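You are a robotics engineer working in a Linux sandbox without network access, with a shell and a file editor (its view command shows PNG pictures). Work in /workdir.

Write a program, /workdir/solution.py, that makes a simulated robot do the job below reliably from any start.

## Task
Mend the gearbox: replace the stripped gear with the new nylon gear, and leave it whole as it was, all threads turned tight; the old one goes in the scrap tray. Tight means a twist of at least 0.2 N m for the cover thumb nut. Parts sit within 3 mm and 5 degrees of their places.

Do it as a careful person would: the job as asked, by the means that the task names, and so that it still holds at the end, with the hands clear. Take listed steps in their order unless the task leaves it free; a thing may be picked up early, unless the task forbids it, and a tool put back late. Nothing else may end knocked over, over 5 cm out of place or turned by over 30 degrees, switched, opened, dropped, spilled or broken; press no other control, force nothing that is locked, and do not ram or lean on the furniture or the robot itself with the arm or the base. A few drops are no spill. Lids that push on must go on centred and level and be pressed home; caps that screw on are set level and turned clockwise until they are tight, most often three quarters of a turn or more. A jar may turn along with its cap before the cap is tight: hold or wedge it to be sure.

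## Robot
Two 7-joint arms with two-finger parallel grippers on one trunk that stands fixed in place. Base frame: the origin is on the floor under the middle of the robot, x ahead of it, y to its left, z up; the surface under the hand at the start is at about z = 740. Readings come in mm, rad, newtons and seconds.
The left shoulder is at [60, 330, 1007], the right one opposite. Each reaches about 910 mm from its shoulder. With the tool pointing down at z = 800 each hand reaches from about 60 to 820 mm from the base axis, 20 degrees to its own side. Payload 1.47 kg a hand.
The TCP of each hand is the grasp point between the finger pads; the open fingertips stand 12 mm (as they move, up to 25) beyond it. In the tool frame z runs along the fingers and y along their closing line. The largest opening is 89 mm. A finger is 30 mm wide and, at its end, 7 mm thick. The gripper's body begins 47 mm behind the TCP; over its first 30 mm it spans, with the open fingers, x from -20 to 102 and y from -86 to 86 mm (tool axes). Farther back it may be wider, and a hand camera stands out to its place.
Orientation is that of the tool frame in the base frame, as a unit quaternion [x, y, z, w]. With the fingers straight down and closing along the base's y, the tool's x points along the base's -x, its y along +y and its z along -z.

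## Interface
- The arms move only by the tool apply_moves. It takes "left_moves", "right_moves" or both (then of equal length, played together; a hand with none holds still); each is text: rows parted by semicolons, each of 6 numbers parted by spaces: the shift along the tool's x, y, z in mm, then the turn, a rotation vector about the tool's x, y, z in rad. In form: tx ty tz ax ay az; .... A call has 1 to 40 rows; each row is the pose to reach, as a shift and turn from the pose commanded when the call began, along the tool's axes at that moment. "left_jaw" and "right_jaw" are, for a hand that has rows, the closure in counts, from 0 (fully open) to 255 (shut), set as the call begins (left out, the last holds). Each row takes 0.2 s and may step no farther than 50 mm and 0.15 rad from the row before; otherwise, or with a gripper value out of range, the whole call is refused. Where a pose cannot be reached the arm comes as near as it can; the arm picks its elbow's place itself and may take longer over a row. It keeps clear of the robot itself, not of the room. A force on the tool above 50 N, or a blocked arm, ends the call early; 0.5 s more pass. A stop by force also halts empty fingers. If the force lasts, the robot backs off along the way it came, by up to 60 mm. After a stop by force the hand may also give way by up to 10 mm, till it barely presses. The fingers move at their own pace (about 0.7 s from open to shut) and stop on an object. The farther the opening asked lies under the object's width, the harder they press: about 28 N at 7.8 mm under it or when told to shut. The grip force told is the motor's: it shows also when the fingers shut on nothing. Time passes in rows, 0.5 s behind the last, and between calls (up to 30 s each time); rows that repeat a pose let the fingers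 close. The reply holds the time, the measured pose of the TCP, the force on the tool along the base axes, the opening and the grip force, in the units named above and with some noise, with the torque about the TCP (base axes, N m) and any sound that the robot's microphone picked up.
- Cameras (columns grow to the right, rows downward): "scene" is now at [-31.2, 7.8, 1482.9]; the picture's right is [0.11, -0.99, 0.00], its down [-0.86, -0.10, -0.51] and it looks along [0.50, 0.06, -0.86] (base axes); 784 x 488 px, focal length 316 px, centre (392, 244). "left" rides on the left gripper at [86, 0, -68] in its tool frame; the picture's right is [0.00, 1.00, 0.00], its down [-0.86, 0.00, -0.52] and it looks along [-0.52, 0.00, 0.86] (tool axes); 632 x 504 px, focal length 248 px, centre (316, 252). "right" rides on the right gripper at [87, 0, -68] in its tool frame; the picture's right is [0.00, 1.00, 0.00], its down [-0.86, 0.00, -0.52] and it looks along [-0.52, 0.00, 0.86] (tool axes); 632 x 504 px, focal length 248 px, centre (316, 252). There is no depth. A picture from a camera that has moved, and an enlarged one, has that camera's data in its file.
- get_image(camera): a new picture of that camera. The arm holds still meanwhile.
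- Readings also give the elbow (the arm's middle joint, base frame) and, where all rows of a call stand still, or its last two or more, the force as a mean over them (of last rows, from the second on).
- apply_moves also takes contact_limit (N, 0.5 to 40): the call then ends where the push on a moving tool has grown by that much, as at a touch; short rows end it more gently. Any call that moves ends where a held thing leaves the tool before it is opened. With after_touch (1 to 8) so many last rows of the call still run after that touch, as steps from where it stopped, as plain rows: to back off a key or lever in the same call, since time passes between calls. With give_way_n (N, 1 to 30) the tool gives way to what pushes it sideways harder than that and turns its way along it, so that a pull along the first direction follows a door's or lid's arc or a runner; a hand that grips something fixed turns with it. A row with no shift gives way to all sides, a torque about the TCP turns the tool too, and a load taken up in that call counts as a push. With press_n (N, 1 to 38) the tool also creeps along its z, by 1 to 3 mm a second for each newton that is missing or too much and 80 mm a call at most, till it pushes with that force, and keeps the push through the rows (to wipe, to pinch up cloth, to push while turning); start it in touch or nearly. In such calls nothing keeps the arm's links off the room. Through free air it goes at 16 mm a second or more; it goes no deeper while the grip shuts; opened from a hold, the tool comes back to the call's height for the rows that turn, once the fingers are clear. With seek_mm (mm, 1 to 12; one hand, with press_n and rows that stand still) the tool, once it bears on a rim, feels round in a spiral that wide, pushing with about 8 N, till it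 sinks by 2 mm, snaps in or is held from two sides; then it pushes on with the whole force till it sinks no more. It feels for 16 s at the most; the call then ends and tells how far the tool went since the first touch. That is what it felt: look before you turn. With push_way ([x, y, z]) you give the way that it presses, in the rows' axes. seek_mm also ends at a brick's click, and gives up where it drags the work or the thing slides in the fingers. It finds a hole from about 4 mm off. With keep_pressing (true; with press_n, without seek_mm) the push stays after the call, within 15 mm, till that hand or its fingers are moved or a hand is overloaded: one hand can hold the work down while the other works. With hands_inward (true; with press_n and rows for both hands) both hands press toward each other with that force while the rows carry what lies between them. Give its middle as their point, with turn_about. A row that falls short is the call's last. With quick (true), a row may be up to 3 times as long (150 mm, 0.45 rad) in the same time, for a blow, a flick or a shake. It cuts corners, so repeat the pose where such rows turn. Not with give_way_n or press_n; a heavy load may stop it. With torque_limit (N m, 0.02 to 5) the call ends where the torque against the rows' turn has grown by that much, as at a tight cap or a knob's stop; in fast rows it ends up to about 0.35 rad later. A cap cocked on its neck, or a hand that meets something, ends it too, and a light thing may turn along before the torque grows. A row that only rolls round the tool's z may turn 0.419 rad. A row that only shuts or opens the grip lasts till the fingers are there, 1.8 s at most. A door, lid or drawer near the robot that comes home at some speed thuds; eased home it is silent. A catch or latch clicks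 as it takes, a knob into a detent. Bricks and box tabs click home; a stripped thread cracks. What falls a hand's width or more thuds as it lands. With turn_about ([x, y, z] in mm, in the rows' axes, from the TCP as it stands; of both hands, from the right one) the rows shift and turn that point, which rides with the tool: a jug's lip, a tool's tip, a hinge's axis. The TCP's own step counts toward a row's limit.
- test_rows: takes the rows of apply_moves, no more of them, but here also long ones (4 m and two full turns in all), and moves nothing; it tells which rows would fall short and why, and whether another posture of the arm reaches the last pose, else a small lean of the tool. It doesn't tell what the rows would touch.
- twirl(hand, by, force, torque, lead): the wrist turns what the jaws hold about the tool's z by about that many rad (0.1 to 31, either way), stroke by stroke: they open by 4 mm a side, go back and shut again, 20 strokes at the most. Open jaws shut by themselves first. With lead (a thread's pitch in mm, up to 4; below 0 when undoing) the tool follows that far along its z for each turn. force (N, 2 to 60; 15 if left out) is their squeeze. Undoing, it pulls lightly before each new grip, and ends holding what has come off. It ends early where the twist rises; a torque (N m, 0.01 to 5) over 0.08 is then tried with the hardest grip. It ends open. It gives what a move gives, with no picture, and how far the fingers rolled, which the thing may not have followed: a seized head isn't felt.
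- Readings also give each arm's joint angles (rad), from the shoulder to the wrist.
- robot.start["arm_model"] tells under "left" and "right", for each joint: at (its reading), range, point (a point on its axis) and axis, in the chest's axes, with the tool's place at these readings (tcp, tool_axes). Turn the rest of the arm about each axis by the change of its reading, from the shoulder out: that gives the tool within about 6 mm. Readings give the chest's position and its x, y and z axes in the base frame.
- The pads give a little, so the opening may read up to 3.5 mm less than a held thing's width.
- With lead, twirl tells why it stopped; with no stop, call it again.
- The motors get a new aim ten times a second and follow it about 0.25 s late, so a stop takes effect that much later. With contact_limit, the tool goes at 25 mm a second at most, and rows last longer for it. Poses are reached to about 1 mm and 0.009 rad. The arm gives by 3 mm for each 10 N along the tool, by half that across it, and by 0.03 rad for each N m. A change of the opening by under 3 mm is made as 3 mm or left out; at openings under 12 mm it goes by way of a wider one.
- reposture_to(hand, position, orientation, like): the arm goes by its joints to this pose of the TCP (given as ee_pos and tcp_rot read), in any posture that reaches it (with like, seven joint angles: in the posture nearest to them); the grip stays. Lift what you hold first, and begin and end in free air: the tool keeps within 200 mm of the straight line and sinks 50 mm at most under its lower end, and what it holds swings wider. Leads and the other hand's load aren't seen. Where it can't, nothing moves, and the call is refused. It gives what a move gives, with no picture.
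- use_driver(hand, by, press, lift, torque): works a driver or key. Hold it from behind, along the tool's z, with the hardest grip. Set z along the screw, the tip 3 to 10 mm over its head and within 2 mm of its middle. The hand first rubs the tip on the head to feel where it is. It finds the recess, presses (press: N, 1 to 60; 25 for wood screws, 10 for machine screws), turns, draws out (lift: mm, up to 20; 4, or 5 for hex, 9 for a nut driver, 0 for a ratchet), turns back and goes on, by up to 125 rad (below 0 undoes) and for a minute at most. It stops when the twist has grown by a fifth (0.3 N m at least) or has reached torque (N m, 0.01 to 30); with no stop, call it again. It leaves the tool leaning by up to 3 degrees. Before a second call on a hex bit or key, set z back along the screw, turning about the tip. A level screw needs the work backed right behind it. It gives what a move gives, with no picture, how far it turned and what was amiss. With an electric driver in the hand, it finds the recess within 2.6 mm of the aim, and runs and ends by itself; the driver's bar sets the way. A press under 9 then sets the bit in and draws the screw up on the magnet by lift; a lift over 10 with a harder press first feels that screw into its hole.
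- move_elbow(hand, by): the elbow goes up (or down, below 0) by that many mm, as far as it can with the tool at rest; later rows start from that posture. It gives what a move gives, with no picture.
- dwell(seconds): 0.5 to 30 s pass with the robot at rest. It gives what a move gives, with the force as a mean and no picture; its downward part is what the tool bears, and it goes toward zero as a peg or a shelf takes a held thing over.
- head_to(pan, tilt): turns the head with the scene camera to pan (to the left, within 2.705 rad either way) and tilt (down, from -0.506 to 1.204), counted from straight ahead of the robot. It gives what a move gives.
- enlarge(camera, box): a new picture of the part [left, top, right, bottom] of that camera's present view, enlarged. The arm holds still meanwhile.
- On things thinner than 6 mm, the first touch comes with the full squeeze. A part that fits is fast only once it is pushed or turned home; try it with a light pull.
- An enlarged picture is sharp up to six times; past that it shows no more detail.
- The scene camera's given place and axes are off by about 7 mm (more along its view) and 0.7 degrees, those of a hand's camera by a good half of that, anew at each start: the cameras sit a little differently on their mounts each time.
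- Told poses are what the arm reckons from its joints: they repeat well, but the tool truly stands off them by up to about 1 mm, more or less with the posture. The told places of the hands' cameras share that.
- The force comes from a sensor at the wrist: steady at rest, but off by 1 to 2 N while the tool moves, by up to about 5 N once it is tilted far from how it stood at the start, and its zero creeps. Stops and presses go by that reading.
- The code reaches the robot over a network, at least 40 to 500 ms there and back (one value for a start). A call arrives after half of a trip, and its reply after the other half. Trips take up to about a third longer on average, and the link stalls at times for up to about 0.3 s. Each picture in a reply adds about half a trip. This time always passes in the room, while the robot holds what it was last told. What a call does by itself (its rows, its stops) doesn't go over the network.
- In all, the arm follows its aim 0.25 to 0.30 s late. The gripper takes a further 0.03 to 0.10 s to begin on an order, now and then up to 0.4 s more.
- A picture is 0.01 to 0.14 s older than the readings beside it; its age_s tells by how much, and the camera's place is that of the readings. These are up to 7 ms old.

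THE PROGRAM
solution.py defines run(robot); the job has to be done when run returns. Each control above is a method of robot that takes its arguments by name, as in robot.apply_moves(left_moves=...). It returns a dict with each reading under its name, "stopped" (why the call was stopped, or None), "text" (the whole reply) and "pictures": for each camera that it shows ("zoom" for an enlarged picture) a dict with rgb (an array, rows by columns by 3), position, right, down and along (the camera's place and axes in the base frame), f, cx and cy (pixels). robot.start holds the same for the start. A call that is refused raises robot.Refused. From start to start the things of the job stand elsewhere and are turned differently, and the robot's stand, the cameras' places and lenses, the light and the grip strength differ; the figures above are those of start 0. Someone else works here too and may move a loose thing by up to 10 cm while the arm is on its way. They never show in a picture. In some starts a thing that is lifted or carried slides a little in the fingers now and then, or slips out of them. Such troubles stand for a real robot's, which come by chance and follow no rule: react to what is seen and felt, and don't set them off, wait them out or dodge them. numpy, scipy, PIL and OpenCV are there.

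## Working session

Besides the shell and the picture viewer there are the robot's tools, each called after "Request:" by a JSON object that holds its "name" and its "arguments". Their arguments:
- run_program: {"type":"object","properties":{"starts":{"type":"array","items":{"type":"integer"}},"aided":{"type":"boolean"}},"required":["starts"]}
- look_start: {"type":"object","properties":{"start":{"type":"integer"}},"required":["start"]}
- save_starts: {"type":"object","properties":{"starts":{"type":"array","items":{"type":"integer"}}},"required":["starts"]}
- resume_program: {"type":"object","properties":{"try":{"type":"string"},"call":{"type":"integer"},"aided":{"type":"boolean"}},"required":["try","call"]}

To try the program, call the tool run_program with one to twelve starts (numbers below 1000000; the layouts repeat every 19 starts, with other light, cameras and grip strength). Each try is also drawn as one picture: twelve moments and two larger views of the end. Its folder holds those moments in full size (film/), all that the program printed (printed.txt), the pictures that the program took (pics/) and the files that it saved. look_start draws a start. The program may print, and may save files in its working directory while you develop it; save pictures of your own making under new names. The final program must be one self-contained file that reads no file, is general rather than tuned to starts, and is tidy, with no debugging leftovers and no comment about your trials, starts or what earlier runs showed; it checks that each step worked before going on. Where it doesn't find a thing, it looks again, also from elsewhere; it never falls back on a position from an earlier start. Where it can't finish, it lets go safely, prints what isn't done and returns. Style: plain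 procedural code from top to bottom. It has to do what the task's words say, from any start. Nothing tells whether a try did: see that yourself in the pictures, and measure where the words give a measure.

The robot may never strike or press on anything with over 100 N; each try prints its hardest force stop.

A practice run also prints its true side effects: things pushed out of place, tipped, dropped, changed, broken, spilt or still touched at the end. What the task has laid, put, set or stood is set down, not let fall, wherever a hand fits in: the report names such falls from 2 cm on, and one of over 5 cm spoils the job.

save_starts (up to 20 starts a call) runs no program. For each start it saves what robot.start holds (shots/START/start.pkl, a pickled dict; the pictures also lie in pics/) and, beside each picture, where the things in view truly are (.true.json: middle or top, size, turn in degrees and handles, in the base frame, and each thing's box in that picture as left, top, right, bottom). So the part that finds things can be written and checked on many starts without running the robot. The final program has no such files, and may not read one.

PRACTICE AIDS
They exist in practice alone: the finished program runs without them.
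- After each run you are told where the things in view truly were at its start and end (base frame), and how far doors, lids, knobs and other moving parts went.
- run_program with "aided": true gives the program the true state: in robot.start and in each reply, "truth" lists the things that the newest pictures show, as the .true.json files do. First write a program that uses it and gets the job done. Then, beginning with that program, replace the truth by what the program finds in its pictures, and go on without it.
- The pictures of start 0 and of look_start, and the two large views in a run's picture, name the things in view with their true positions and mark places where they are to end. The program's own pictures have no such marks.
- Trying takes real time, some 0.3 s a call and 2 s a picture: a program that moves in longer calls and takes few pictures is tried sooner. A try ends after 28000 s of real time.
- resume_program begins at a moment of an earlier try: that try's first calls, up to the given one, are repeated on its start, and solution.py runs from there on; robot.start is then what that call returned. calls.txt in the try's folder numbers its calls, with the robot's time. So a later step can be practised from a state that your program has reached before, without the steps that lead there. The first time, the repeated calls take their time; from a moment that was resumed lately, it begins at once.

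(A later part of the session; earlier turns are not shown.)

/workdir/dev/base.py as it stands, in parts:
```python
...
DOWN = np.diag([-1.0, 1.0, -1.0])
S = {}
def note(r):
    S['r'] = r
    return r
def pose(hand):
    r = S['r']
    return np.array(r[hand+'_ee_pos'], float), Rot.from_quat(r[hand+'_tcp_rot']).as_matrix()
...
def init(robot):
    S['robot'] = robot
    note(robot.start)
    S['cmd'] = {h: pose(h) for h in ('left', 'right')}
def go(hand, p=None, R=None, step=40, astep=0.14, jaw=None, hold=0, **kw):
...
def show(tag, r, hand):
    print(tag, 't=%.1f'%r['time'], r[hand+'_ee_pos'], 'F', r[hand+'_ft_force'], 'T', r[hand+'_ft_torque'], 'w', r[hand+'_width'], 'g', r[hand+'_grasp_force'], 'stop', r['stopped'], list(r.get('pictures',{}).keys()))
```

View /workdir/runs/002_start0/pics/004_zoom.png

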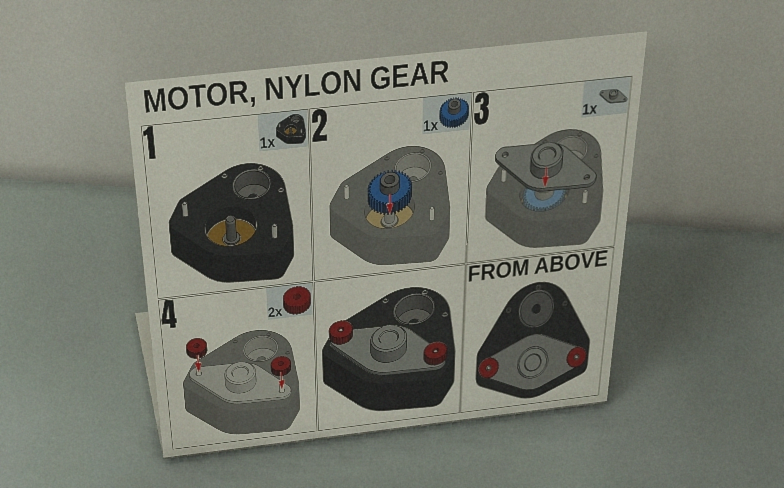

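View /workdir/runs/002_start0/pics/005_zoom.png

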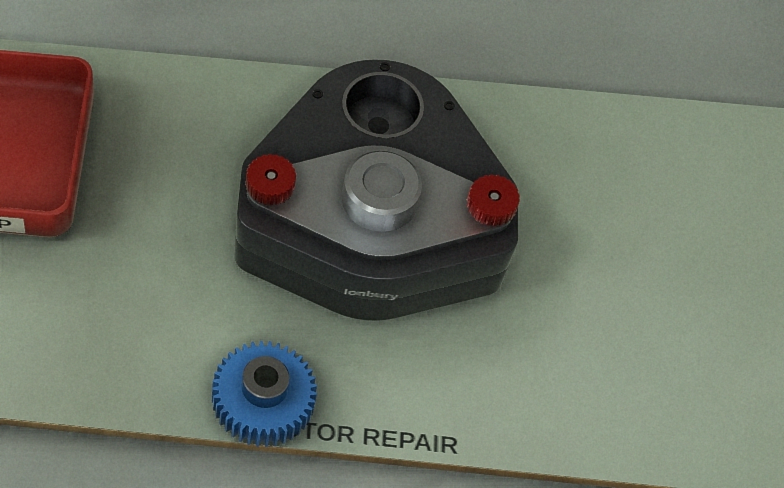

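View /workdir/runs/002_start0/pics/007_right.png

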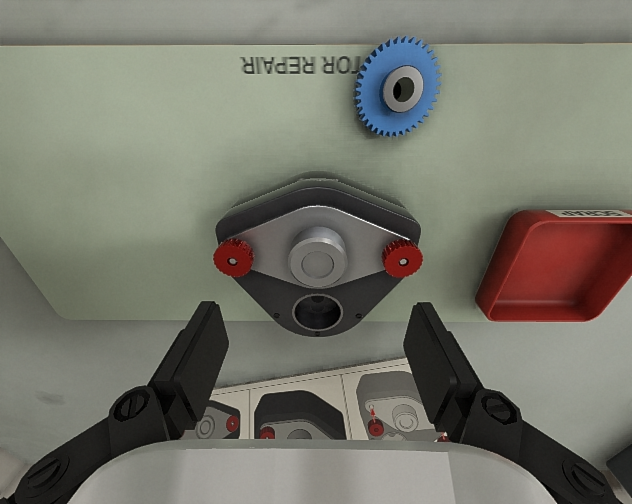

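View /workdir/runs/002_start0/pics/008_zoom.png

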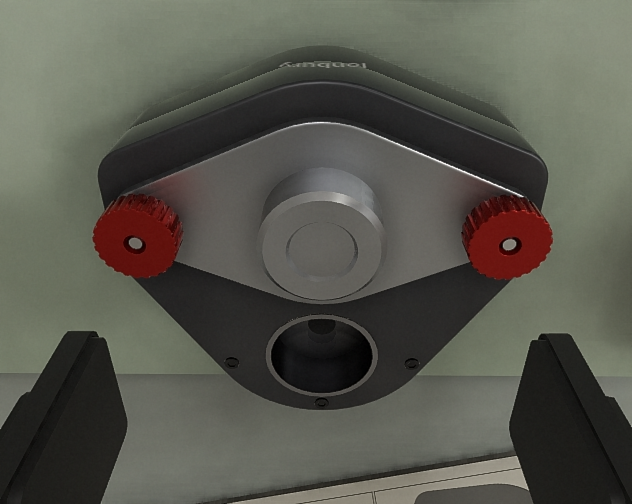

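View /workdir/runs/002_start0/pics/012_zoom.png

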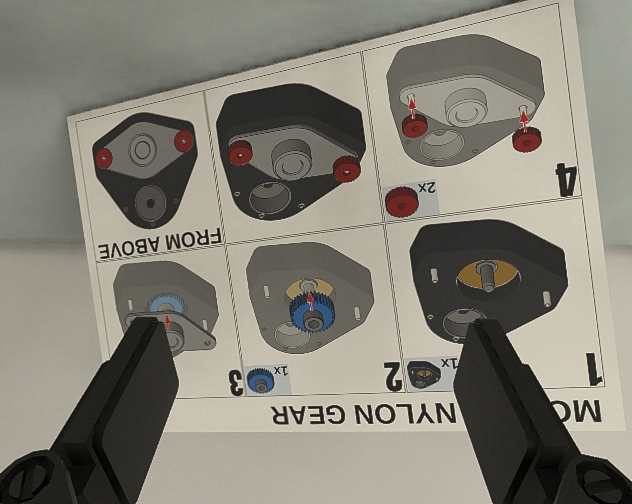

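```bash
cd /workdir; cat > dev/e2.py <<'EOF'
def run(robot):
    init(robot)
    r = go('left', [380, 330, 1050], DOWN)
    r = go('right', [415, -250, 800], DOWN)
    for jaw in (0, 100, 130, 160, 180, 200, 255):
        r = go('right', [415, -250, 785], DOWN, jaw=jaw, hold=4)
        show('jaw %d'%jaw, r, 'right')
        r = go('right', [415, -250, 750], DOWN, step=2, contact_limit=3)
        show('  touch', r, 'right')
        r = note(robot.dwell(seconds=0.5)); show('  dwell', r, 'right')
    print(r['text'])
    r = go('right', [415, -250, 860], DOWN, jaw=130)
    r = go('right', [415, -118, 860], DOWN)
    r = go('right', [415, -118, 828], DOWN, step=10)
    show('at nut', r, 'right')
    r = robot.get_image(camera='right')
    r = go('right', jaw=200, hold=4)
    show('grip', r, 'right')
    r = robot.get_image(camera='right')
EOF
cat dev/base.py dev/e2.py > solution.py
```

```text
(no output)
```

Request:
{"name": "run_program", "arguments": {"starts": [0], "aided": true}}

```text
start 0: the program ran to its end; ended at 53 s after 29 calls; force stops 0; side effects: mend nut2 is still touched; picture: runs/003_start0/film.png
truly, at the start (base frame, mm): new nylon gear middle [316.0, -9.0, 763.0], turned -52.0 degrees; gear cover middle [415.0, -60.0, 806.0], turned -90.0 degrees; cover thumb nut middle [415.0, -2.0, 807.0], turned -90.0 degrees; cover thumb nut middle [415.0, -118.0, 807.0], turned -90.0 degrees; mend scrap top [455.0, 160.0, 753.0], turned -90.0 degrees; motor gear case middle [441.0, -60.0, 781.0], turned -90.0 degrees; repair kit board middle [415.0, -60.0, 744.0], turned -90.0 degrees; scrap tray middle [455.0, 160.0, 763.0], turned -90.0 degrees; gearbox leaflet middle [746.0, -67.0, 873.0], turned -74.0 degrees
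truly, at the end (base frame, mm): new nylon gear middle [316.0, -9.0, 763.0], turned -52.0 degrees; gear cover middle [415.0, -60.0, 806.0], turned -90.0 degrees; cover thumb nut middle [415.0, -2.0, 807.0], turned -90.0 degrees; cover thumb nut middle [415.0, -118.0, 807.0], turned -90.0 degrees; mend scrap top [455.0, 160.0, 753.0], turned -90.0 degrees; motor gear case middle [441.0, -60.0, 781.0], turned -90.0 degrees; repair kit board middle [415.0, -60.0, 744.0], turned -90.0 degrees; scrap tray middle [455.0, 160.0, 763.0], turned -90.0 degrees; gearbox leaflet middle [746.0, -67.0, 873.0], turned -74.0 degrees
[-0.1, 0.3, 0.9] T [-0.08, -0.03, -0.01] w 32.6 g 0.0 stop None []
jaw 180 t=30.1 [415.2, -249.6, 784.3] F [-0.2, 0.7, -0.1] T [-0.1, -0.03, -0.01] w 25.9 g 0.1 stop None []
  touch t=32.4 [415.0, -248.9, 774.1] F [-0.1, 0.1, 0.0] T [-0.01, 0.01, 0.0] w 25.9 g 0.1 stop stopped in row 7 (right hand): the force on the tool changed by as much as was asked; the commanded pose now lies on the row's line, as far along as the tool got []
  dwell t=33.7 [414.9, -249.0, 774.1] F [-0.1, 0.0, -0.1] T [-0.01, -0.02, 0.0] w 25.9 g 0.0 stop None []
jaw 200 t=35.6 [415.4, -250.3, 785.2] F [-0.2, 0.4, 0.1] T [-0.06, -0.04, 0.0] w 18.9 g 0.1 stop None []
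  touch t=38.0 [415.3, -250.3, 774.1] F [-1.0, -0.1, 1.5] T [-0.02, -0.09, 0.0] w 18.9 g 0.1 stop stopped in row 8 (right hand): the force on the tool changed by as much as was asked; the commanded pose now lies on the row's line, as far along as the tool got []
  dwell t=39.3 [415.3, -250.3, 774.1] F [-0.7, 0.1, 0.6] T [-0.03, -0.07, 0.0] w 18.9 g 0.1 stop None []
jaw 255 t=41.1 [415.3, -250.5, 785.2] F [-0.4, 0.3, 0.2] T [-0.05, -0.07, -0.01] w 0.0 g 22.7 stop None []
  touch t=43.6 [415.1, -250.4, 773.2] F [-0.7, 0.0, 1.5] T [-0.06, -0.03, 0.0] w 0.0 g 21.9 stop stopped in row 8 (right hand): the force on the tool changed by as much as was asked; the commanded pose now lies on the row's line, as far along as the tool got []
  dwell t=44.9 [415.2, -250.3, 773.2] F [-0.3, 0.2, 0.8] T [-0.06, -0.03, 0.0] w 0.0 g 22.0 stop None []
time: 44.9
left_ee_pos: [380.3, 329.6, 1050.4]
left_tcp_rot: [-0.001, 1.0, 0.0, 0.0]
left_ft_force: [0.1, 0.1, 0.1]
left_mean force: [0.05, 0.13, 0.08]
left_ft_torque: [-0.01, 0.01, 0.0]
left_width: 89.0
left_grasp_force: 0.1
left_joint angles: [0.677, -0.641, -0.499, 2.292, -0.293, 1.436, -2.834]
left_elbow: [-32.0, 436.0, 1269.0]
right_ee_pos: [415.2, -250.3, 773.2]
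right_tcp_rot: [-0.001, 1.0, 0.0, -0.002]
right_ft_force: [-0.3, 0.2, 0.8]
right_mean force: [-0.33, 0.19, 0.73]
right_ft_torque: [-0.06, -0.03, 0.0]
right_width: 0.0
right_grasp_force: 22.0
right_joint angles: [2.025, -0.262, -1.878, 2.608, -0.524, 0.515, -2.541]
right_elbow: [144.9, -389.8, 1285.9]
chest position: [-0.0, -0.1, 1007.0]
chest axes: [[1.0, 0.0, 0.0], [0.0, 1.0, 0.0], [0.0, 0.0, 1.0]]
head pan, tilt: [0.11, 1.04]
at nut t=49.7 [414.7, -117.7, 827.9] F [-0.2, 0.5, 0.2] T [-0.07, -0.03, -0.01] w 44.2 g 0.1 stop None []
grip t=52.4 [415.0, -117.7, 828.3] F [-0.2, 0.3, 0.1] T [-0.02, -0.04, 0.0] w 25.3 g 16.8 stop None []
```

```bash
cd /workdir; cat $(ls -d runs/* | tail -1)/printed.txt
```

```text
jaw 0 t=6.0 [414.7, -250.2, 784.8] F [-0.2, 0.2, -0.2] T [-0.03, -0.04, 0.0] w 89.0 g 0.0 stop None []
  touch t=9.8 [414.4, -249.9, 761.2] F [-0.2, 0.0, 1.0] T [-0.05, -0.01, 0.01] w 89.0 g 0.0 stop stopped in row 14 (right hand): the force on the tool changed by as much as was asked; the commanded pose now lies on the row's line, as far along as the tool got []
  dwell t=11.1 [414.4, -249.9, 761.2] F [0.3, 0.3, 0.7] T [-0.07, -0.01, -0.01] w 89.0 g 0.2 stop None []
jaw 100 t=13.0 [415.4, -250.2, 784.7] F [-0.2, 0.5, 0.5] T [-0.07, -0.03, -0.01] w 54.4 g 0.0 stop None []
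  touch t=15.7 [415.2, -250.2, 771.0] F [0.1, 0.4, 1.1] T [-0.11, 0.01, 0.0] w 54.4 g 0.0 stop stopped in row 9 (right hand): the force on the tool changed by as much as was asked; the commanded pose now lies on the row's line, as far along as the tool got []
  dwell t=17.0 [415.1, -250.1, 771.0] F [0.4, 0.6, 0.6] T [-0.1, 0.0, 0.01] w 54.4 g 0.8 stop None []
jaw 130 t=18.8 [414.7, -249.8, 784.6] F [-0.2, 0.2, 0.4] T [-0.03, -0.04, 0.0] w 44.2 g 0.0 stop None []
  touch t=21.3 [414.8, -249.6, 772.8] F [-0.9, 0.0, 1.1] T [-0.02, -0.09, 0.0] w 44.2 g 0.2 stop stopped in row 8 (right hand): the force on the tool changed by as much as was asked; the commanded pose now lies on the row's line, as far along as the tool got []
  dwell t=22.7 [414.9, -249.6, 772.8] F [-0.8, 0.2, 0.5] T [-0.03, -0.1, 0.0] w 44.2 g 0.1 stop None []
jaw 160 t=24.5 [415.4, -250.7, 784.8] F [0.0, 0.4, 0.1] T [-0.07, 0.0, 0.0] w 32.6 g 0.0 stop None []
  touch t=26.9 [415.0, -251.0, 773.9] F [-0.6, 0.0, 1.4] T [-0.03, -0.06, 0.01] w 32.6 g 0.1 stop stopped in row 8 (right hand): the force on the tool changed by as much as was asked; the commanded pose now lies on the row's line, as far along as the tool got []
  dwell t=28.2 [415.0, -250.9, 773.9] F [-0.1, 0.3, 0.9] T [-0.08, -0.03, -0.01] w 32.6 g 0.0 stop None []
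jaw 180 t=30.1 [415.2, -249.6, 784.3] F [-0.2, 0.7, -0.1] T [-0.1, -0.03, -0.01] w 25.9 g 0.1 stop None []
  touch t=32.4 [415.0, -248.9, 774.1] F [-0.1, 0.1, 0.0] T [-0.01, 0.01, 0.0] w 25.9 g 0.1 stop stopped in row 7 (right hand): the force on the tool changed by as much as was asked; the commanded pose now lies on the row's line, as far along as the tool got []
  dwell t=33.7 [414.9, -249.0, 774.1] F [-0.1, 0.0, -0.1] T [-0.01, -0.02, 0.0] w 25.9 g 0.0 stop None []
jaw 200 t=35.6 [415.4, -250.3, 785.2] F [-0.2, 0.4, 0.1] T [-0.06, -0.04, 0.0] w 18.9 g 0.1 stop None []
  touch t=38.0 [415.3, -250.3, 774.1] F [-1.0, -0.1, 1.5] T [-0.02, -0.09, 0.0] w 18.9 g 0.1 stop stopped in row 8 (right hand): the force on the tool changed by as much as was asked; the commanded pose now lies on the row's line, as far along as the tool got []
  dwell t=39.3 [415.3, -250.3, 774.1] F [-0.7, 0.1, 0.6] T [-0.03, -0.07, 0.0] w 18.9 g 0.1 stop None []
jaw 255 t=41.1 [415.3, -250.5, 785.2] F [-0.4, 0.3, 0.2] T [-0.05, -0.07, -0.01] w 0.0 g 22.7 stop None []
  touch t=43.6 [415.1, -250.4, 773.2] F [-0.7, 0.0, 1.5] T [-0.06, -0.03, 0.0] w 0.0 g 21.9 stop stopped in row 8 (right hand): the force on the tool changed by as much as was asked; the commanded pose now lies on the row's line, as far along as the tool got []
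  dwell t=44.9 [415.2, -250.3, 773.2] F [-0.3, 0.2, 0.8] T [-0.06, -0.03, 0.0] w 0.0 g 22.0 stop None []
time: 44.9
left_ee_pos: [380.3, 329.6, 1050.4]
left_tcp_rot: [-0.001, 1.0, 0.0, 0.0]
left_ft_force: [0.1, 0.1, 0.1]
left_mean force: [0.05, 0.13, 0.08]
left_ft_torque: [-0.01, 0.01, 0.0]
left_width: 89.0
left_grasp_force: 0.1
left_joint angles: [0.677, -0.641, -0.499, 2.292, -0.293, 1.436, -2.834]
left_elbow: [-32.0, 436.0, 1269.0]
right_ee_pos: [415.2, -250.3, 773.2]
right_tcp_rot: [-0.001, 1.0, 0.0, -0.002]
right_ft_force: [-0.3, 0.2, 0.8]
right_mean force: [-0.33, 0.19, 0.73]
right_ft_torque: [-0.06, -0.03, 0.0]
right_width: 0.0
right_grasp_force: 22.0
right_joint angles: [2.025, -0.262, -1.878, 2.608, -0.524, 0.515, -2.541]
right_elbow: [144.9, -389.8, 1285.9]
chest position: [-0.0, -0.1, 1007.0]
chest axes: [[1.0, 0.0, 0.0], [0.0, 1.0, 0.0], [0.0, 0.0, 1.0]]
head pan, tilt: [0.11, 1.04]
at nut t=49.7 [414.7, -117.7, 827.9] F [-0.2, 0.5, 0.2] T [-0.07, -0.03, -0.01] w 44.2 g 0.1 stop None []
grip t=52.4 [415.0, -117.7, 828.3] F [-0.2, 0.3, 0.1] T [-0.02, -0.04, 0.0] w 25.3 g 16.8 stop None []
```

```bash
cd /workdir; tail -4 runs/003_start0/calls.txt; cat > dev/e3.py <<'EOF'
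def run(robot):
    init(robot)
    for i in range(6):
        r = note(robot.twirl(hand='right', by=-12, lead=-1.0, force=20))
        show('twirl', r, 'right')
        print([l for l in r['text'].split('\n') if not l.startswith(('left','chest','head'))])
        print([t for t in r['truth'] if 'nut' in t['name']])
        r2 = robot.enlarge(camera='right', box=[216, 220, 416, 380])
        print([t for t in r2['truth'] if 'nut' in t['name']])
        if r['right_grasp_force'] > 5: break
EOF
cat dev/base.py dev/e3.py > solution.py
```

```text
26 49.7 s apply_moves
27 50.0 s get_image
28 52.4 s apply_moves
29 52.8 s get_image
```

Request:
{"name": "resume_program", "arguments": {"try": "003_start0", "call": 28, "aided": true}}

```text
start 0: the program ran to its end; ended at 251 s after 8 calls; force stops 0; side effects: mend nut2 is still touched; picture: runs/004_start0/film.png
truly, at the start (base frame, mm): new nylon gear middle [316.0, -9.0, 763.0], turned -52.0 degrees; gear cover middle [415.0, -60.0, 806.0], turned -90.0 degrees; cover thumb nut middle [415.0, -2.0, 807.0], turned -90.0 degrees; cover thumb nut middle [415.0, -118.0, 807.0], turned -90.0 degrees; mend scrap top [455.0, 160.0, 753.0], turned -90.0 degrees; motor gear case middle [441.0, -60.0, 781.0], turned -90.0 degrees; repair kit board middle [415.0, -60.0, 744.0], turned -90.0 degrees; scrap tray middle [455.0, 160.0, 763.0], turned -90.0 degrees; gearbox leaflet middle [746.0, -67.0, 873.0], turned -74.0 degrees
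truly, at the end (base frame, mm): new nylon gear middle [316.0, -9.0, 763.0], turned -52.0 degrees; gear cover middle [415.0, -61.0, 806.0], turned -90.0 degrees; cover thumb nut middle [414.0, -3.0, 807.0], turned -90.0 degrees; cover thumb nut middle [415.0, -119.0, 818.0], turned 92.0 degrees; mend scrap top [455.0, 160.0, 753.0], turned -90.0 degrees; motor gear case middle [441.0, -61.0, 781.0], turned -90.0 degrees; repair kit board middle [415.0, -60.0, 744.0], turned -90.0 degrees; scrap tray middle [455.0, 160.0, 763.0], turned -90.0 degrees; gearbox leaflet middle [746.0, -67.0, 873.0], turned -74.0 degrees
], 'size': [25.0, 25.0, 14.0], 'yaw': -90.0, 'tilt': 0, 'foot_top_z': [800.0, 814.0]}, {'name': 'cover thumb nut', 'centre': [415.0, -119.0, 811.0], 'size': [25.0, 25.0, 14.0], 'yaw': -155.0, 'tilt': 0, 'foot_top_z': [804.0, 818.0]}]
twirl t=230.8 [415.6, -119.1, 833.7] F [-0.2, 0.3, 0.1] T [-0.04, -0.04, 0.0] w 38.4 g 0.1 stop None []
['time: 230.8', 'right_ee_pos: [415.6, -119.1, 833.7]', 'right_tcp_rot: [0.745, 0.667, 0.003, -0.009]', 'right_ft_force: [-0.2, 0.3, 0.1]', 'right_mean force: [-0.22, 0.23, 0.0]', 'right_ft_torque: [-0.04, -0.04, 0.0]', 'right_width: 38.4', 'right_grasp_force: 0.1', 'right_joint angles: [0.312, 0.031, 0.216, 2.433, 0.017, 0.677, -0.942]', 'right_elbow: [114.0, -300.9, 1298.1]', 'fingers rolled: -12.008', 'strokes: 5']
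[{'name': 'cover thumb nut', 'centre': [414.0, -3.0, 807.0], 'size': [25.0, 25.0, 14.0], 'yaw': -90.0, 'tilt': 0, 'foot_top_z': [800.0, 814.0]}, {'name': 'cover thumb nut', 'centre': [415.0, -119.0, 813.0], 'size': [25.0, 25.0, 14.0], 'yaw': 172.0, 'tilt': 0, 'foot_top_z': [806.0, 820.0]}]
[{'name': 'cover thumb nut', 'centre': [414.0, -3.0, 807.0], 'size': [25.0, 25.0, 14.0], 'yaw': -90.0, 'tilt': 0, 'foot_top_z': [800.0, 814.0]}, {'name': 'cover thumb nut', 'centre': [415.0, -119.0, 813.0], 'size': [25.0, 25.0, 14.0], 'yaw': 172.0, 'tilt': 0, 'foot_top_z': [806.0, 820.0]}]
twirl t=250.1 [415.8, -119.3, 839.0] F [0.1, -0.2, -0.2] T [0.04, 0.0, 0.0] w 25.3 g 27.9 stop it has come off its thread and is still held []
['time: 250.1', 'right_ee_pos: [415.8, -119.3, 839.0]', 'right_tcp_rot: [-0.03, 1.0, 0.009, -0.005]', 'right_ft_force: [0.1, -0.2, -0.2]', 'right_ft_torque: [0.04, 0.0, 0.0]', 'right_width: 25.3', 'right_grasp_force: 27.9', 'right_joint angles: [0.257, 0.019, 0.269, 2.426, 0.024, 0.695, -2.693]', 'right_elbow: [111.0, -301.8, 1298.9]', 'fingers rolled: -4.887', 'strokes: 3', 'stopped: it has come off its thread and is still held']
[{'name': 'cover thumb nut', 'centre': [414.0, -3.0, 807.0], 'size': [25.0, 25.0, 14.0], 'yaw': -90.0, 'tilt': 0, 'foot_top_z': [800.0, 814.0]}, {'name': 'cover thumb nut', 'centre': [415.0, -119.0, 818.0], 'size': [25.0, 25.0, 14.0], 'yaw': 92.0, 'tilt': 2, 'foot_top_z': [811.0, 826.0]}]
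[{'name': 'cover thumb nut', 'centre': [414.0, -3.0, 807.0], 'size': [25.0, 25.0, 14.0], 'yaw': -90.0, 'tilt': 0, 'foot_top_z': [800.0, 814.0]}, {'name': 'cover thumb nut', 'centre': [415.0, -119.0, 818.0], 'size': [25.0, 25.0, 14.0], 'yaw': 92.0, 'tilt': 2, 'foot_top_z': [811.0, 826.0]}]
```

```bash
cd /workdir; d=$(ls -d runs/* | tail -1); cat $d/printed.txt; ls $d/pics
```

```text
twirl t=111.2 [415.4, -118.4, 829.8] F [-0.1, 0.1, 0.2] T [0.0, -0.03, 0.01] w 38.4 g 0.1 stop None []
['time: 111.2', 'right_ee_pos: [415.4, -118.4, 829.8]', 'right_tcp_rot: [0.278, 0.96, 0.005, 0.001]', 'right_ft_force: [-0.1, 0.1, 0.2]', 'right_mean force: [-0.27, 0.08, 0.17]', 'right_ft_torque: [0.0, -0.03, 0.01]', 'right_width: 38.4', 'right_grasp_force: 0.1', 'right_joint angles: [0.88, 0.038, -0.344, 2.442, 0.031, 0.654, -2.065]', 'right_elbow: [112.0, -295.2, 1298.1]', 'fingers rolled: -12.008', 'strokes: 5']
[{'name': 'cover thumb nut', 'centre': [415.0, -2.0, 807.0], 'size': [25.0, 25.0, 14.0], 'yaw': -90.0, 'tilt': 0, 'foot_top_z': [800.0, 814.0]}, {'name': 'cover thumb nut', 'centre': [415.0, -118.0, 809.0], 'size': [25.0, 25.0, 14.0], 'yaw': -123.0, 'tilt': 0, 'foot_top_z': [802.0, 816.0]}]
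[{'name': 'cover thumb nut', 'centre': [415.0, -2.0, 807.0], 'size': [25.0, 25.0, 14.0], 'yaw': -90.0, 'tilt': 0, 'foot_top_z': [800.0, 814.0]}, {'name': 'cover thumb nut', 'centre': [415.0, -118.0, 809.0], 'size': [25.0, 25.0, 14.0], 'yaw': -123.0, 'tilt': 0, 'foot_top_z': [802.0, 816.0]}]
twirl t=169.4 [415.3, -119.0, 831.4] F [-0.1, 0.2, 0.3] T [-0.03, -0.03, 0.01] w 38.4 g 0.1 stop None []
['time: 169.4', 'right_ee_pos: [415.3, -119.0, 831.4]', 'right_tcp_rot: [0.531, 0.848, 0.007, -0.007]', 'right_ft_force: [-0.1, 0.2, 0.3]', 'right_mean force: [-0.25, 0.08, 0.3]', 'right_ft_torque: [-0.03, -0.03, 0.01]', 'right_width: 38.4', 'right_grasp_force: 0.1', 'right_joint angles: [0.452, 0.035, 0.079, 2.436, 0.024, 0.665, -1.513]', 'right_elbow: [113.9, -299.0, 1297.8]', 'fingers rolled: -12.008', 'strokes: 5']
[{'name': 'cover thumb nut', 'centre': [414.0, -3.0, 807.0], 'size': [25.0, 25.0, 14.0], 'yaw': -90.0, 'tilt': 0, 'foot_top_z': [800.0, 814.0]}, {'name': 'cover thumb nut', 'centre': [415.0, -119.0, 811.0], 'size': [25.0, 25.0, 14.0], 'yaw': -155.0, 'tilt': 0, 'foot_top_z': [804.0, 818.0]}]
[{'name': 'cover thumb nut', 'centre': [414.0, -3.0, 807.0], 'size': [25.0, 25.0, 14.0], 'yaw': -90.0, 'tilt': 0, 'foot_top_z': [800.0, 814.0]}, {'name': 'cover thumb nut', 'centre': [415.0, -119.0, 811.0], 'size': [25.0, 25.0, 14.0], 'yaw': -155.0, 'tilt': 0, 'foot_top_z': [804.0, 818.0]}]
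twirl t=230.8 [415.6, -119.1, 833.7] F [-0.2, 0.3, 0.1] T [-0.04, -0.04, 0.0] w 38.4 g 0.1 stop None []
['time: 230.8', 'right_ee_pos: [415.6, -119.1, 833.7]', 'right_tcp_rot: [0.745, 0.667, 0.003, -0.009]', 'right_ft_force: [-0.2, 0.3, 0.1]', 'right_mean force: [-0.22, 0.23, 0.0]', 'right_ft_torque: [-0.04, -0.04, 0.0]', 'right_width: 38.4', 'right_grasp_force: 0.1', 'right_joint angles: [0.312, 0.031, 0.216, 2.433, 0.017, 0.677, -0.942]', 'right_elbow: [114.0, -300.9, 1298.1]', 'fingers rolled: -12.008', 'strokes: 5']
[{'name': 'cover thumb nut', 'centre': [414.0, -3.0, 807.0], 'size': [25.0, 25.0, 14.0], 'yaw': -90.0, 'tilt': 0, 'foot_top_z': [800.0, 814.0]}, {'name': 'cover thumb nut', 'centre': [415.0, -119.0, 813.0], 'size': [25.0, 25.0, 14.0], 'yaw': 172.0, 'tilt': 0, 'foot_top_z': [806.0, 820.0]}]
[{'name': 'cover thumb nut', 'centre': [414.0, -3.0, 807.0], 'size': [25.0, 25.0, 14.0], 'yaw': -90.0, 'tilt': 0, 'foot_top_z': [800.0, 814.0]}, {'name': 'cover thumb nut', 'centre': [415.0, -119.0, 813.0], 'size': [25.0, 25.0, 14.0], 'yaw': 172.0, 'tilt': 0, 'foot_top_z': [806.0, 820.0]}]
twirl t=250.1 [415.8, -119.3, 839.0] F [0.1, -0.2, -0.2] T [0.04, 0.0, 0.0] w 25.3 g 27.9 stop it has come off its thread and is still held []
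['time: 250.1', 'right_ee_pos: [415.8, -119.3, 839.0]', 'right_tcp_rot: [-0.03, 1.0, 0.009, -0.005]', 'right_ft_force: [0.1, -0.2, -0.2]', 'right_ft_torque: [0.04, 0.0, 0.0]', 'right_width: 25.3', 'right_grasp_force: 27.9', 'right_joint angles: [0.257, 0.019, 0.269, 2.426, 0.024, 0.695, -2.693]', 'right_elbow: [111.0, -301.8, 1298.9]', 'fingers rolled: -4.887', 'strokes: 3', 'stopped: it has come off its thread and is still held']
[{'name': 'cover thumb nut', 'centre': [414.0, -3.0, 807.0], 'size': [25.0, 25.0, 14.0], 'yaw': -90.0, 'tilt': 0, 'foot_top_z': [800.0, 814.0]}, {'name': 'cover thumb nut', 'centre': [415.0, -119.0, 818.0], 'size': [25.0, 25.0, 14.0], 'yaw': 92.0, 'tilt': 2, 'foot_top_z': [811.0, 826.0]}]
[{'name': 'cover thumb nut', 'centre': [414.0, -3.0, 807.0], 'size': [25.0, 25.0, 14.0], 'yaw': -90.0, 'tilt': 0, 'foot_top_z': [800.0, 814.0]}, {'name': 'cover thumb nut', 'centre': [415.0, -119.0, 818.0], 'size': [25.0, 25.0, 14.0], 'yaw': 92.0, 'tilt': 2, 'foot_top_z': [811.0, 826.0]}]
041_zoom.json
041_zoom.png
044_zoom.json
044_zoom.png
047_zoom.json
047_zoom.png
050_zoom.json
050_zoom.png
```

View /workdir/runs/004_start0/pics/050_zoom.png

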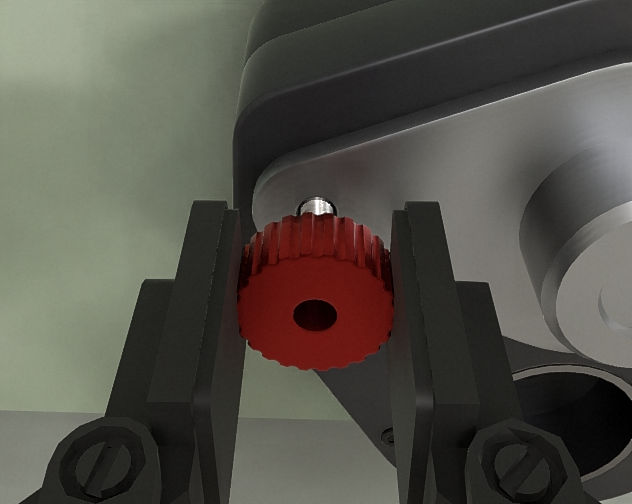

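View /workdir/runs/004_start0/film.png

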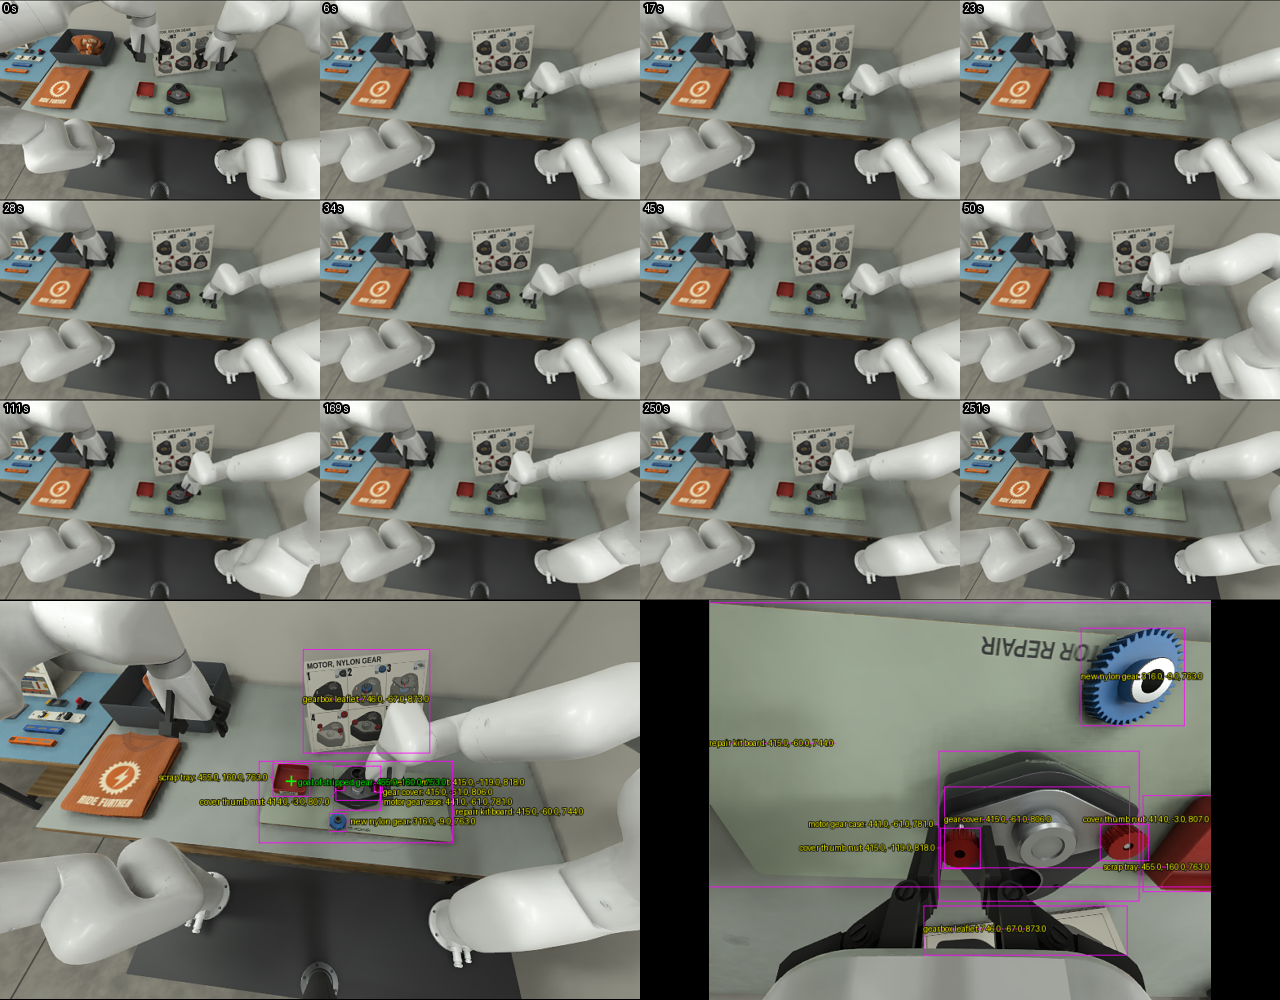

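```bash
cd /workdir; cat runs/004_start0/calls.txt | tail -10
```

```text
27 50.0 s get_image
28 52.4 s apply_moves
29 111.2 s twirl
30 111.5 s enlarge
31 169.4 s twirl
32 169.8 s enlarge
33 230.8 s twirl
34 231.2 s enlarge
35 250.1 s twirl
36 250.5 s enlarge
```

```bash
cd /workdir; cat >> dev/base.py <<'EOF'
def sync(hand):
    S['cmd'][hand] = pose(hand)
def exact(hand, p, R, tol=0.3, **kw):
    r = go(hand, p, R, **kw)
    for i in range(4):
        q, Q = pose(hand)
        e = np.linalg.norm(q-p); a = np.linalg.norm(Rot.from_matrix(Q.T@R).as_rotvec())
        print('   err', np.round(q-p,1), round(a,4))
        if e < tol*1.5 and a < 0.004: break
        sync(hand)
        r = go(hand, p, R)
    return r
def truth(r, *names):
    for t in r.get('truth', []):
        if not names or any(n in t['name'] for n in names):
            print('   T', t['name'], t.get('centre'), t.get('size'), t['yaw'], t.get('tilt'), t.get('foot_top_z'))
def brief(r):
    print('   ', [l for l in r['text'].split('\n') if not l.startswith(('left_','right_','chest','head','time'))])
EOF
cat > dev/e4.py <<'EOF'
def run(robot):
    init(robot)
    H='right'
    p,R = pose(H)
    r = go(H, p+[0,0,25], R, step=5); show('lift', r, H)
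    r = robot.enlarge(camera=H, box=[216, 220, 416, 380]); truth(r,'nut')
    exact(H, np.array([350,-200,860.]), DOWN)
    r = go(H, [350,-200,790], DOWN)
    r = go(H, [350,-200,770], DOWN, step=2, contact_limit=3); show('set', r, H)
    r = robot.enlarge(camera=H, box=[216, 220, 416, 380]); truth(r,'nut')
    r = go(H, jaw=130, hold=3)
    r = go(H, [350,-200,860], DOWN)
    exact(H, np.array([414.5,-3,860.]), DOWN)
    exact(H, np.array([414.5,-3,828.]), DOWN, step=10)
    for i in range(3):
        r = note(robot.twirl(hand=H, by=-31, lead=-1.0, force=20)); sync(H)
        show('twirl', r, H); brief(r)
        r2 = robot.enlarge(camera=H, box=[216, 220, 416, 380]); truth(r2,'nut','case')
        if r['right_grasp_force'] > 5: break
    p,R = pose(H)
    r = go(H, p+[0,0,25], R, step=5); show('lift', r, H)
    exact(H, np.array([350,-260,860.]), DOWN)
    r = go(H, [350,-260,790], DOWN)
    r = go(H, [350,-260,770], DOWN, step=2, contact_limit=3); show('set', r, H)
    r = go(H, jaw=100, hold=3)
    r = go(H, [350,-260,870], DOWN)
    exact(H, np.array([415,-61,870.]), DOWN)
    r = robot.get_image(camera=H); truth(r)
    r = robot.enlarge(camera=H, box=[196, 170, 436, 362])
    exact(H, np.array([415,-61,828.]), DOWN, step=10)
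    r = go(H, jaw=255, hold=4); show('grip', r, H)
    r = robot.enlarge(camera=H, box=[156, 150, 476, 406])
    r = go(H, [415,-61,860.], DOWN, step=3); show('lift', r, H)
    r = robot.enlarge(camera=H, box=[156, 150, 476, 406]); truth(r)
    r = go(H, [470,-240,860.], DOWN)
    r = go(H, [470,-240,790.], DOWN)
    r = go(H, [470,-240,765], DOWN, step=2, contact_limit=3); show('set', r, H)
    r = go(H, jaw=100, hold=3)
    r = go(H, [470,-240,860.], DOWN)
    r = robot.get_image(camera=H); truth(r)
    exact(H, np.array([415,-61,860.]), DOWN)
    r = robot.get_image(camera=H); truth(r)
    r = robot.enlarge(camera=H, box=[196, 170, 436, 362])
    r = go(H, [500,-61,860.], DOWN)
    r = robot.enlarge(camera=H, box=[166, 0, 466, 240])
EOF
cat dev/base.py dev/e4.py > solution.py
```

```text
(no output)
```

Request:
{"name": "resume_program", "arguments": {"try": "004_start0", "call": 36, "aided": true}}

```text
start 0: the program ran to its end; ended at 505 s after 66 calls; force stops 0; side effects: none; picture: runs/005_start0/film.png
truly, at the start (base frame, mm): new nylon gear middle [316.0, -9.0, 763.0], turned -52.0 degrees; gear cover middle [415.0, -60.0, 806.0], turned -90.0 degrees; cover thumb nut middle [415.0, -2.0, 807.0], turned -90.0 degrees; cover thumb nut middle [415.0, -118.0, 807.0], turned -90.0 degrees; mend scrap top [455.0, 160.0, 753.0], turned -90.0 degrees; motor gear case middle [441.0, -60.0, 781.0], turned -90.0 degrees; repair kit board middle [415.0, -60.0, 744.0], turned -90.0 degrees; scrap tray middle [455.0, 160.0, 763.0], turned -90.0 degrees; gearbox leaflet middle [746.0, -67.0, 873.0], turned -74.0 degrees
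truly, at the end (base frame, mm): new nylon gear middle [316.0, -9.0, 763.0], turned -52.0 degrees; gear cover middle [469.0, -240.0, 760.0], turned -89.0 degrees; cover thumb nut middle [350.0, -261.0, 756.0], turned -91.0 degrees; cover thumb nut middle [350.0, -199.0, 756.0], turned 88.0 degrees; stripped gear middle [414.0, -61.0, 791.0], turned -89.0 degrees; mend scrap top [455.0, 160.0, 753.0], turned -90.0 degrees; motor gear case middle [440.0, -60.0, 781.0], turned -89.0 degrees; repair kit board middle [415.0, -60.0, 744.0], turned -90.0 degrees; gearbox leaflet middle [746.0, -67.0, 873.0], turned -74.0 degrees; scrap tray middle [455.0, 160.0, 763.0], turned -90.0 degrees
.0, 763.0]
   T stripped gear [414.0, -61.0, 791.0] [53.0, 53.0, 28.0] -89.0 0 [777.0, 805.0]
   T mend scrap None [104.0, 104.0] -90.0 None None
   T motor gear case [440.0, -60.0, 781.0] [148.0, 144.0, 64.0] -89.0 0 [749.0, 813.0]
   T repair kit board [415.0, -60.0, 744.0] [600.0, 250.0, 9.0] -90.0 0 [740.0, 749.0]
   T scrap tray [455.0, 160.0, 763.0] [110.0, 110.0, 28.0] -90.0 0 [749.0, 777.0]
   T gearbox leaflet [746.0, -67.0, 873.0] [420.0, 193.0, 265.0] -74.0 0 [740.0, 1005.0]
set t=492.0 [470.7, -240.2, 782.4] F [0.3, 0.1, 0.0] T [-0.04, 0.01, 0.02] w 40.0 g 27.6 stop stopped in row 6 (right hand): the force on the tool changed by as much as was asked; the commanded pose now lies on the row's line, as far along as the tool got []
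   T new nylon gear [316.0, -9.0, 763.0] [53.0, 53.0, 28.0] -52.0 0 [749.0, 777.0]
   T gear cover [469.0, -240.0, 760.0] [140.0, 70.0, 23.0] -89.0 0 [749.0, 772.0]
   T cover thumb nut [350.0, -261.0, 756.0] [25.0, 25.0, 14.0] -91.0 0 [749.0, 763.0]
   T cover thumb nut [350.0, -199.0, 756.0] [25.0, 25.0, 14.0] 88.0 0 [749.0, 763.0]
   T stripped gear [414.0, -61.0, 791.0] [53.0, 53.0, 28.0] -89.0 0 [777.0, 805.0]
   T mend scrap None [104.0, 104.0] -90.0 None None
   T motor gear case [440.0, -60.0, 781.0] [148.0, 144.0, 64.0] -89.0 0 [749.0, 813.0]
   T repair kit board [415.0, -60.0, 744.0] [600.0, 250.0, 9.0] -90.0 0 [740.0, 749.0]
   T gearbox leaflet [746.0, -67.0, 873.0] [420.0, 193.0, 265.0] -74.0 0 [740.0, 1005.0]
   T scrap tray [455.0, 160.0, 763.0] [110.0, 110.0, 28.0] -90.0 0 [749.0, 777.0]
   err [ 0.6 -0.2  0.5] 0.0066
   err [0.1 0.2 0.4] 0.0072
   err [0.  0.1 0.2] 0.0045
   err [-0.3  0.  -0.6] 0.0045
   T new nylon gear [316.0, -9.0, 763.0] [53.0, 53.0, 28.0] -52.0 0 [749.0, 777.0]
   T gear cover [469.0, -240.0, 760.0] [140.0, 70.0, 23.0] -89.0 0 [749.0, 772.0]
   T cover thumb nut [350.0, -261.0, 756.0] [25.0, 25.0, 14.0] -91.0 0 [749.0, 763.0]
   T cover thumb nut [350.0, -199.0, 756.0] [25.0, 25.0, 14.0] 88.0 0 [749.0, 763.0]
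   T stripped gear [414.0, -61.0, 791.0] [53.0, 53.0, 28.0] -89.0 0 [777.0, 805.0]
   T mend scrap None [104.0, 104.0] -90.0 None None
   T motor gear case [440.0, -60.0, 781.0] [148.0, 144.0, 64.0] -89.0 0 [749.0, 813.0]
   T repair kit board [415.0, -60.0, 744.0] [600.0, 250.0, 9.0] -90.0 0 [740.0, 749.0]
   T scrap tray [455.0, 160.0, 763.0] [110.0, 110.0, 28.0] -90.0 0 [749.0, 777.0]
   T gearbox leaflet [746.0, -67.0, 873.0] [420.0, 193.0, 265.0] -74.0 0 [740.0, 1005.0]
```

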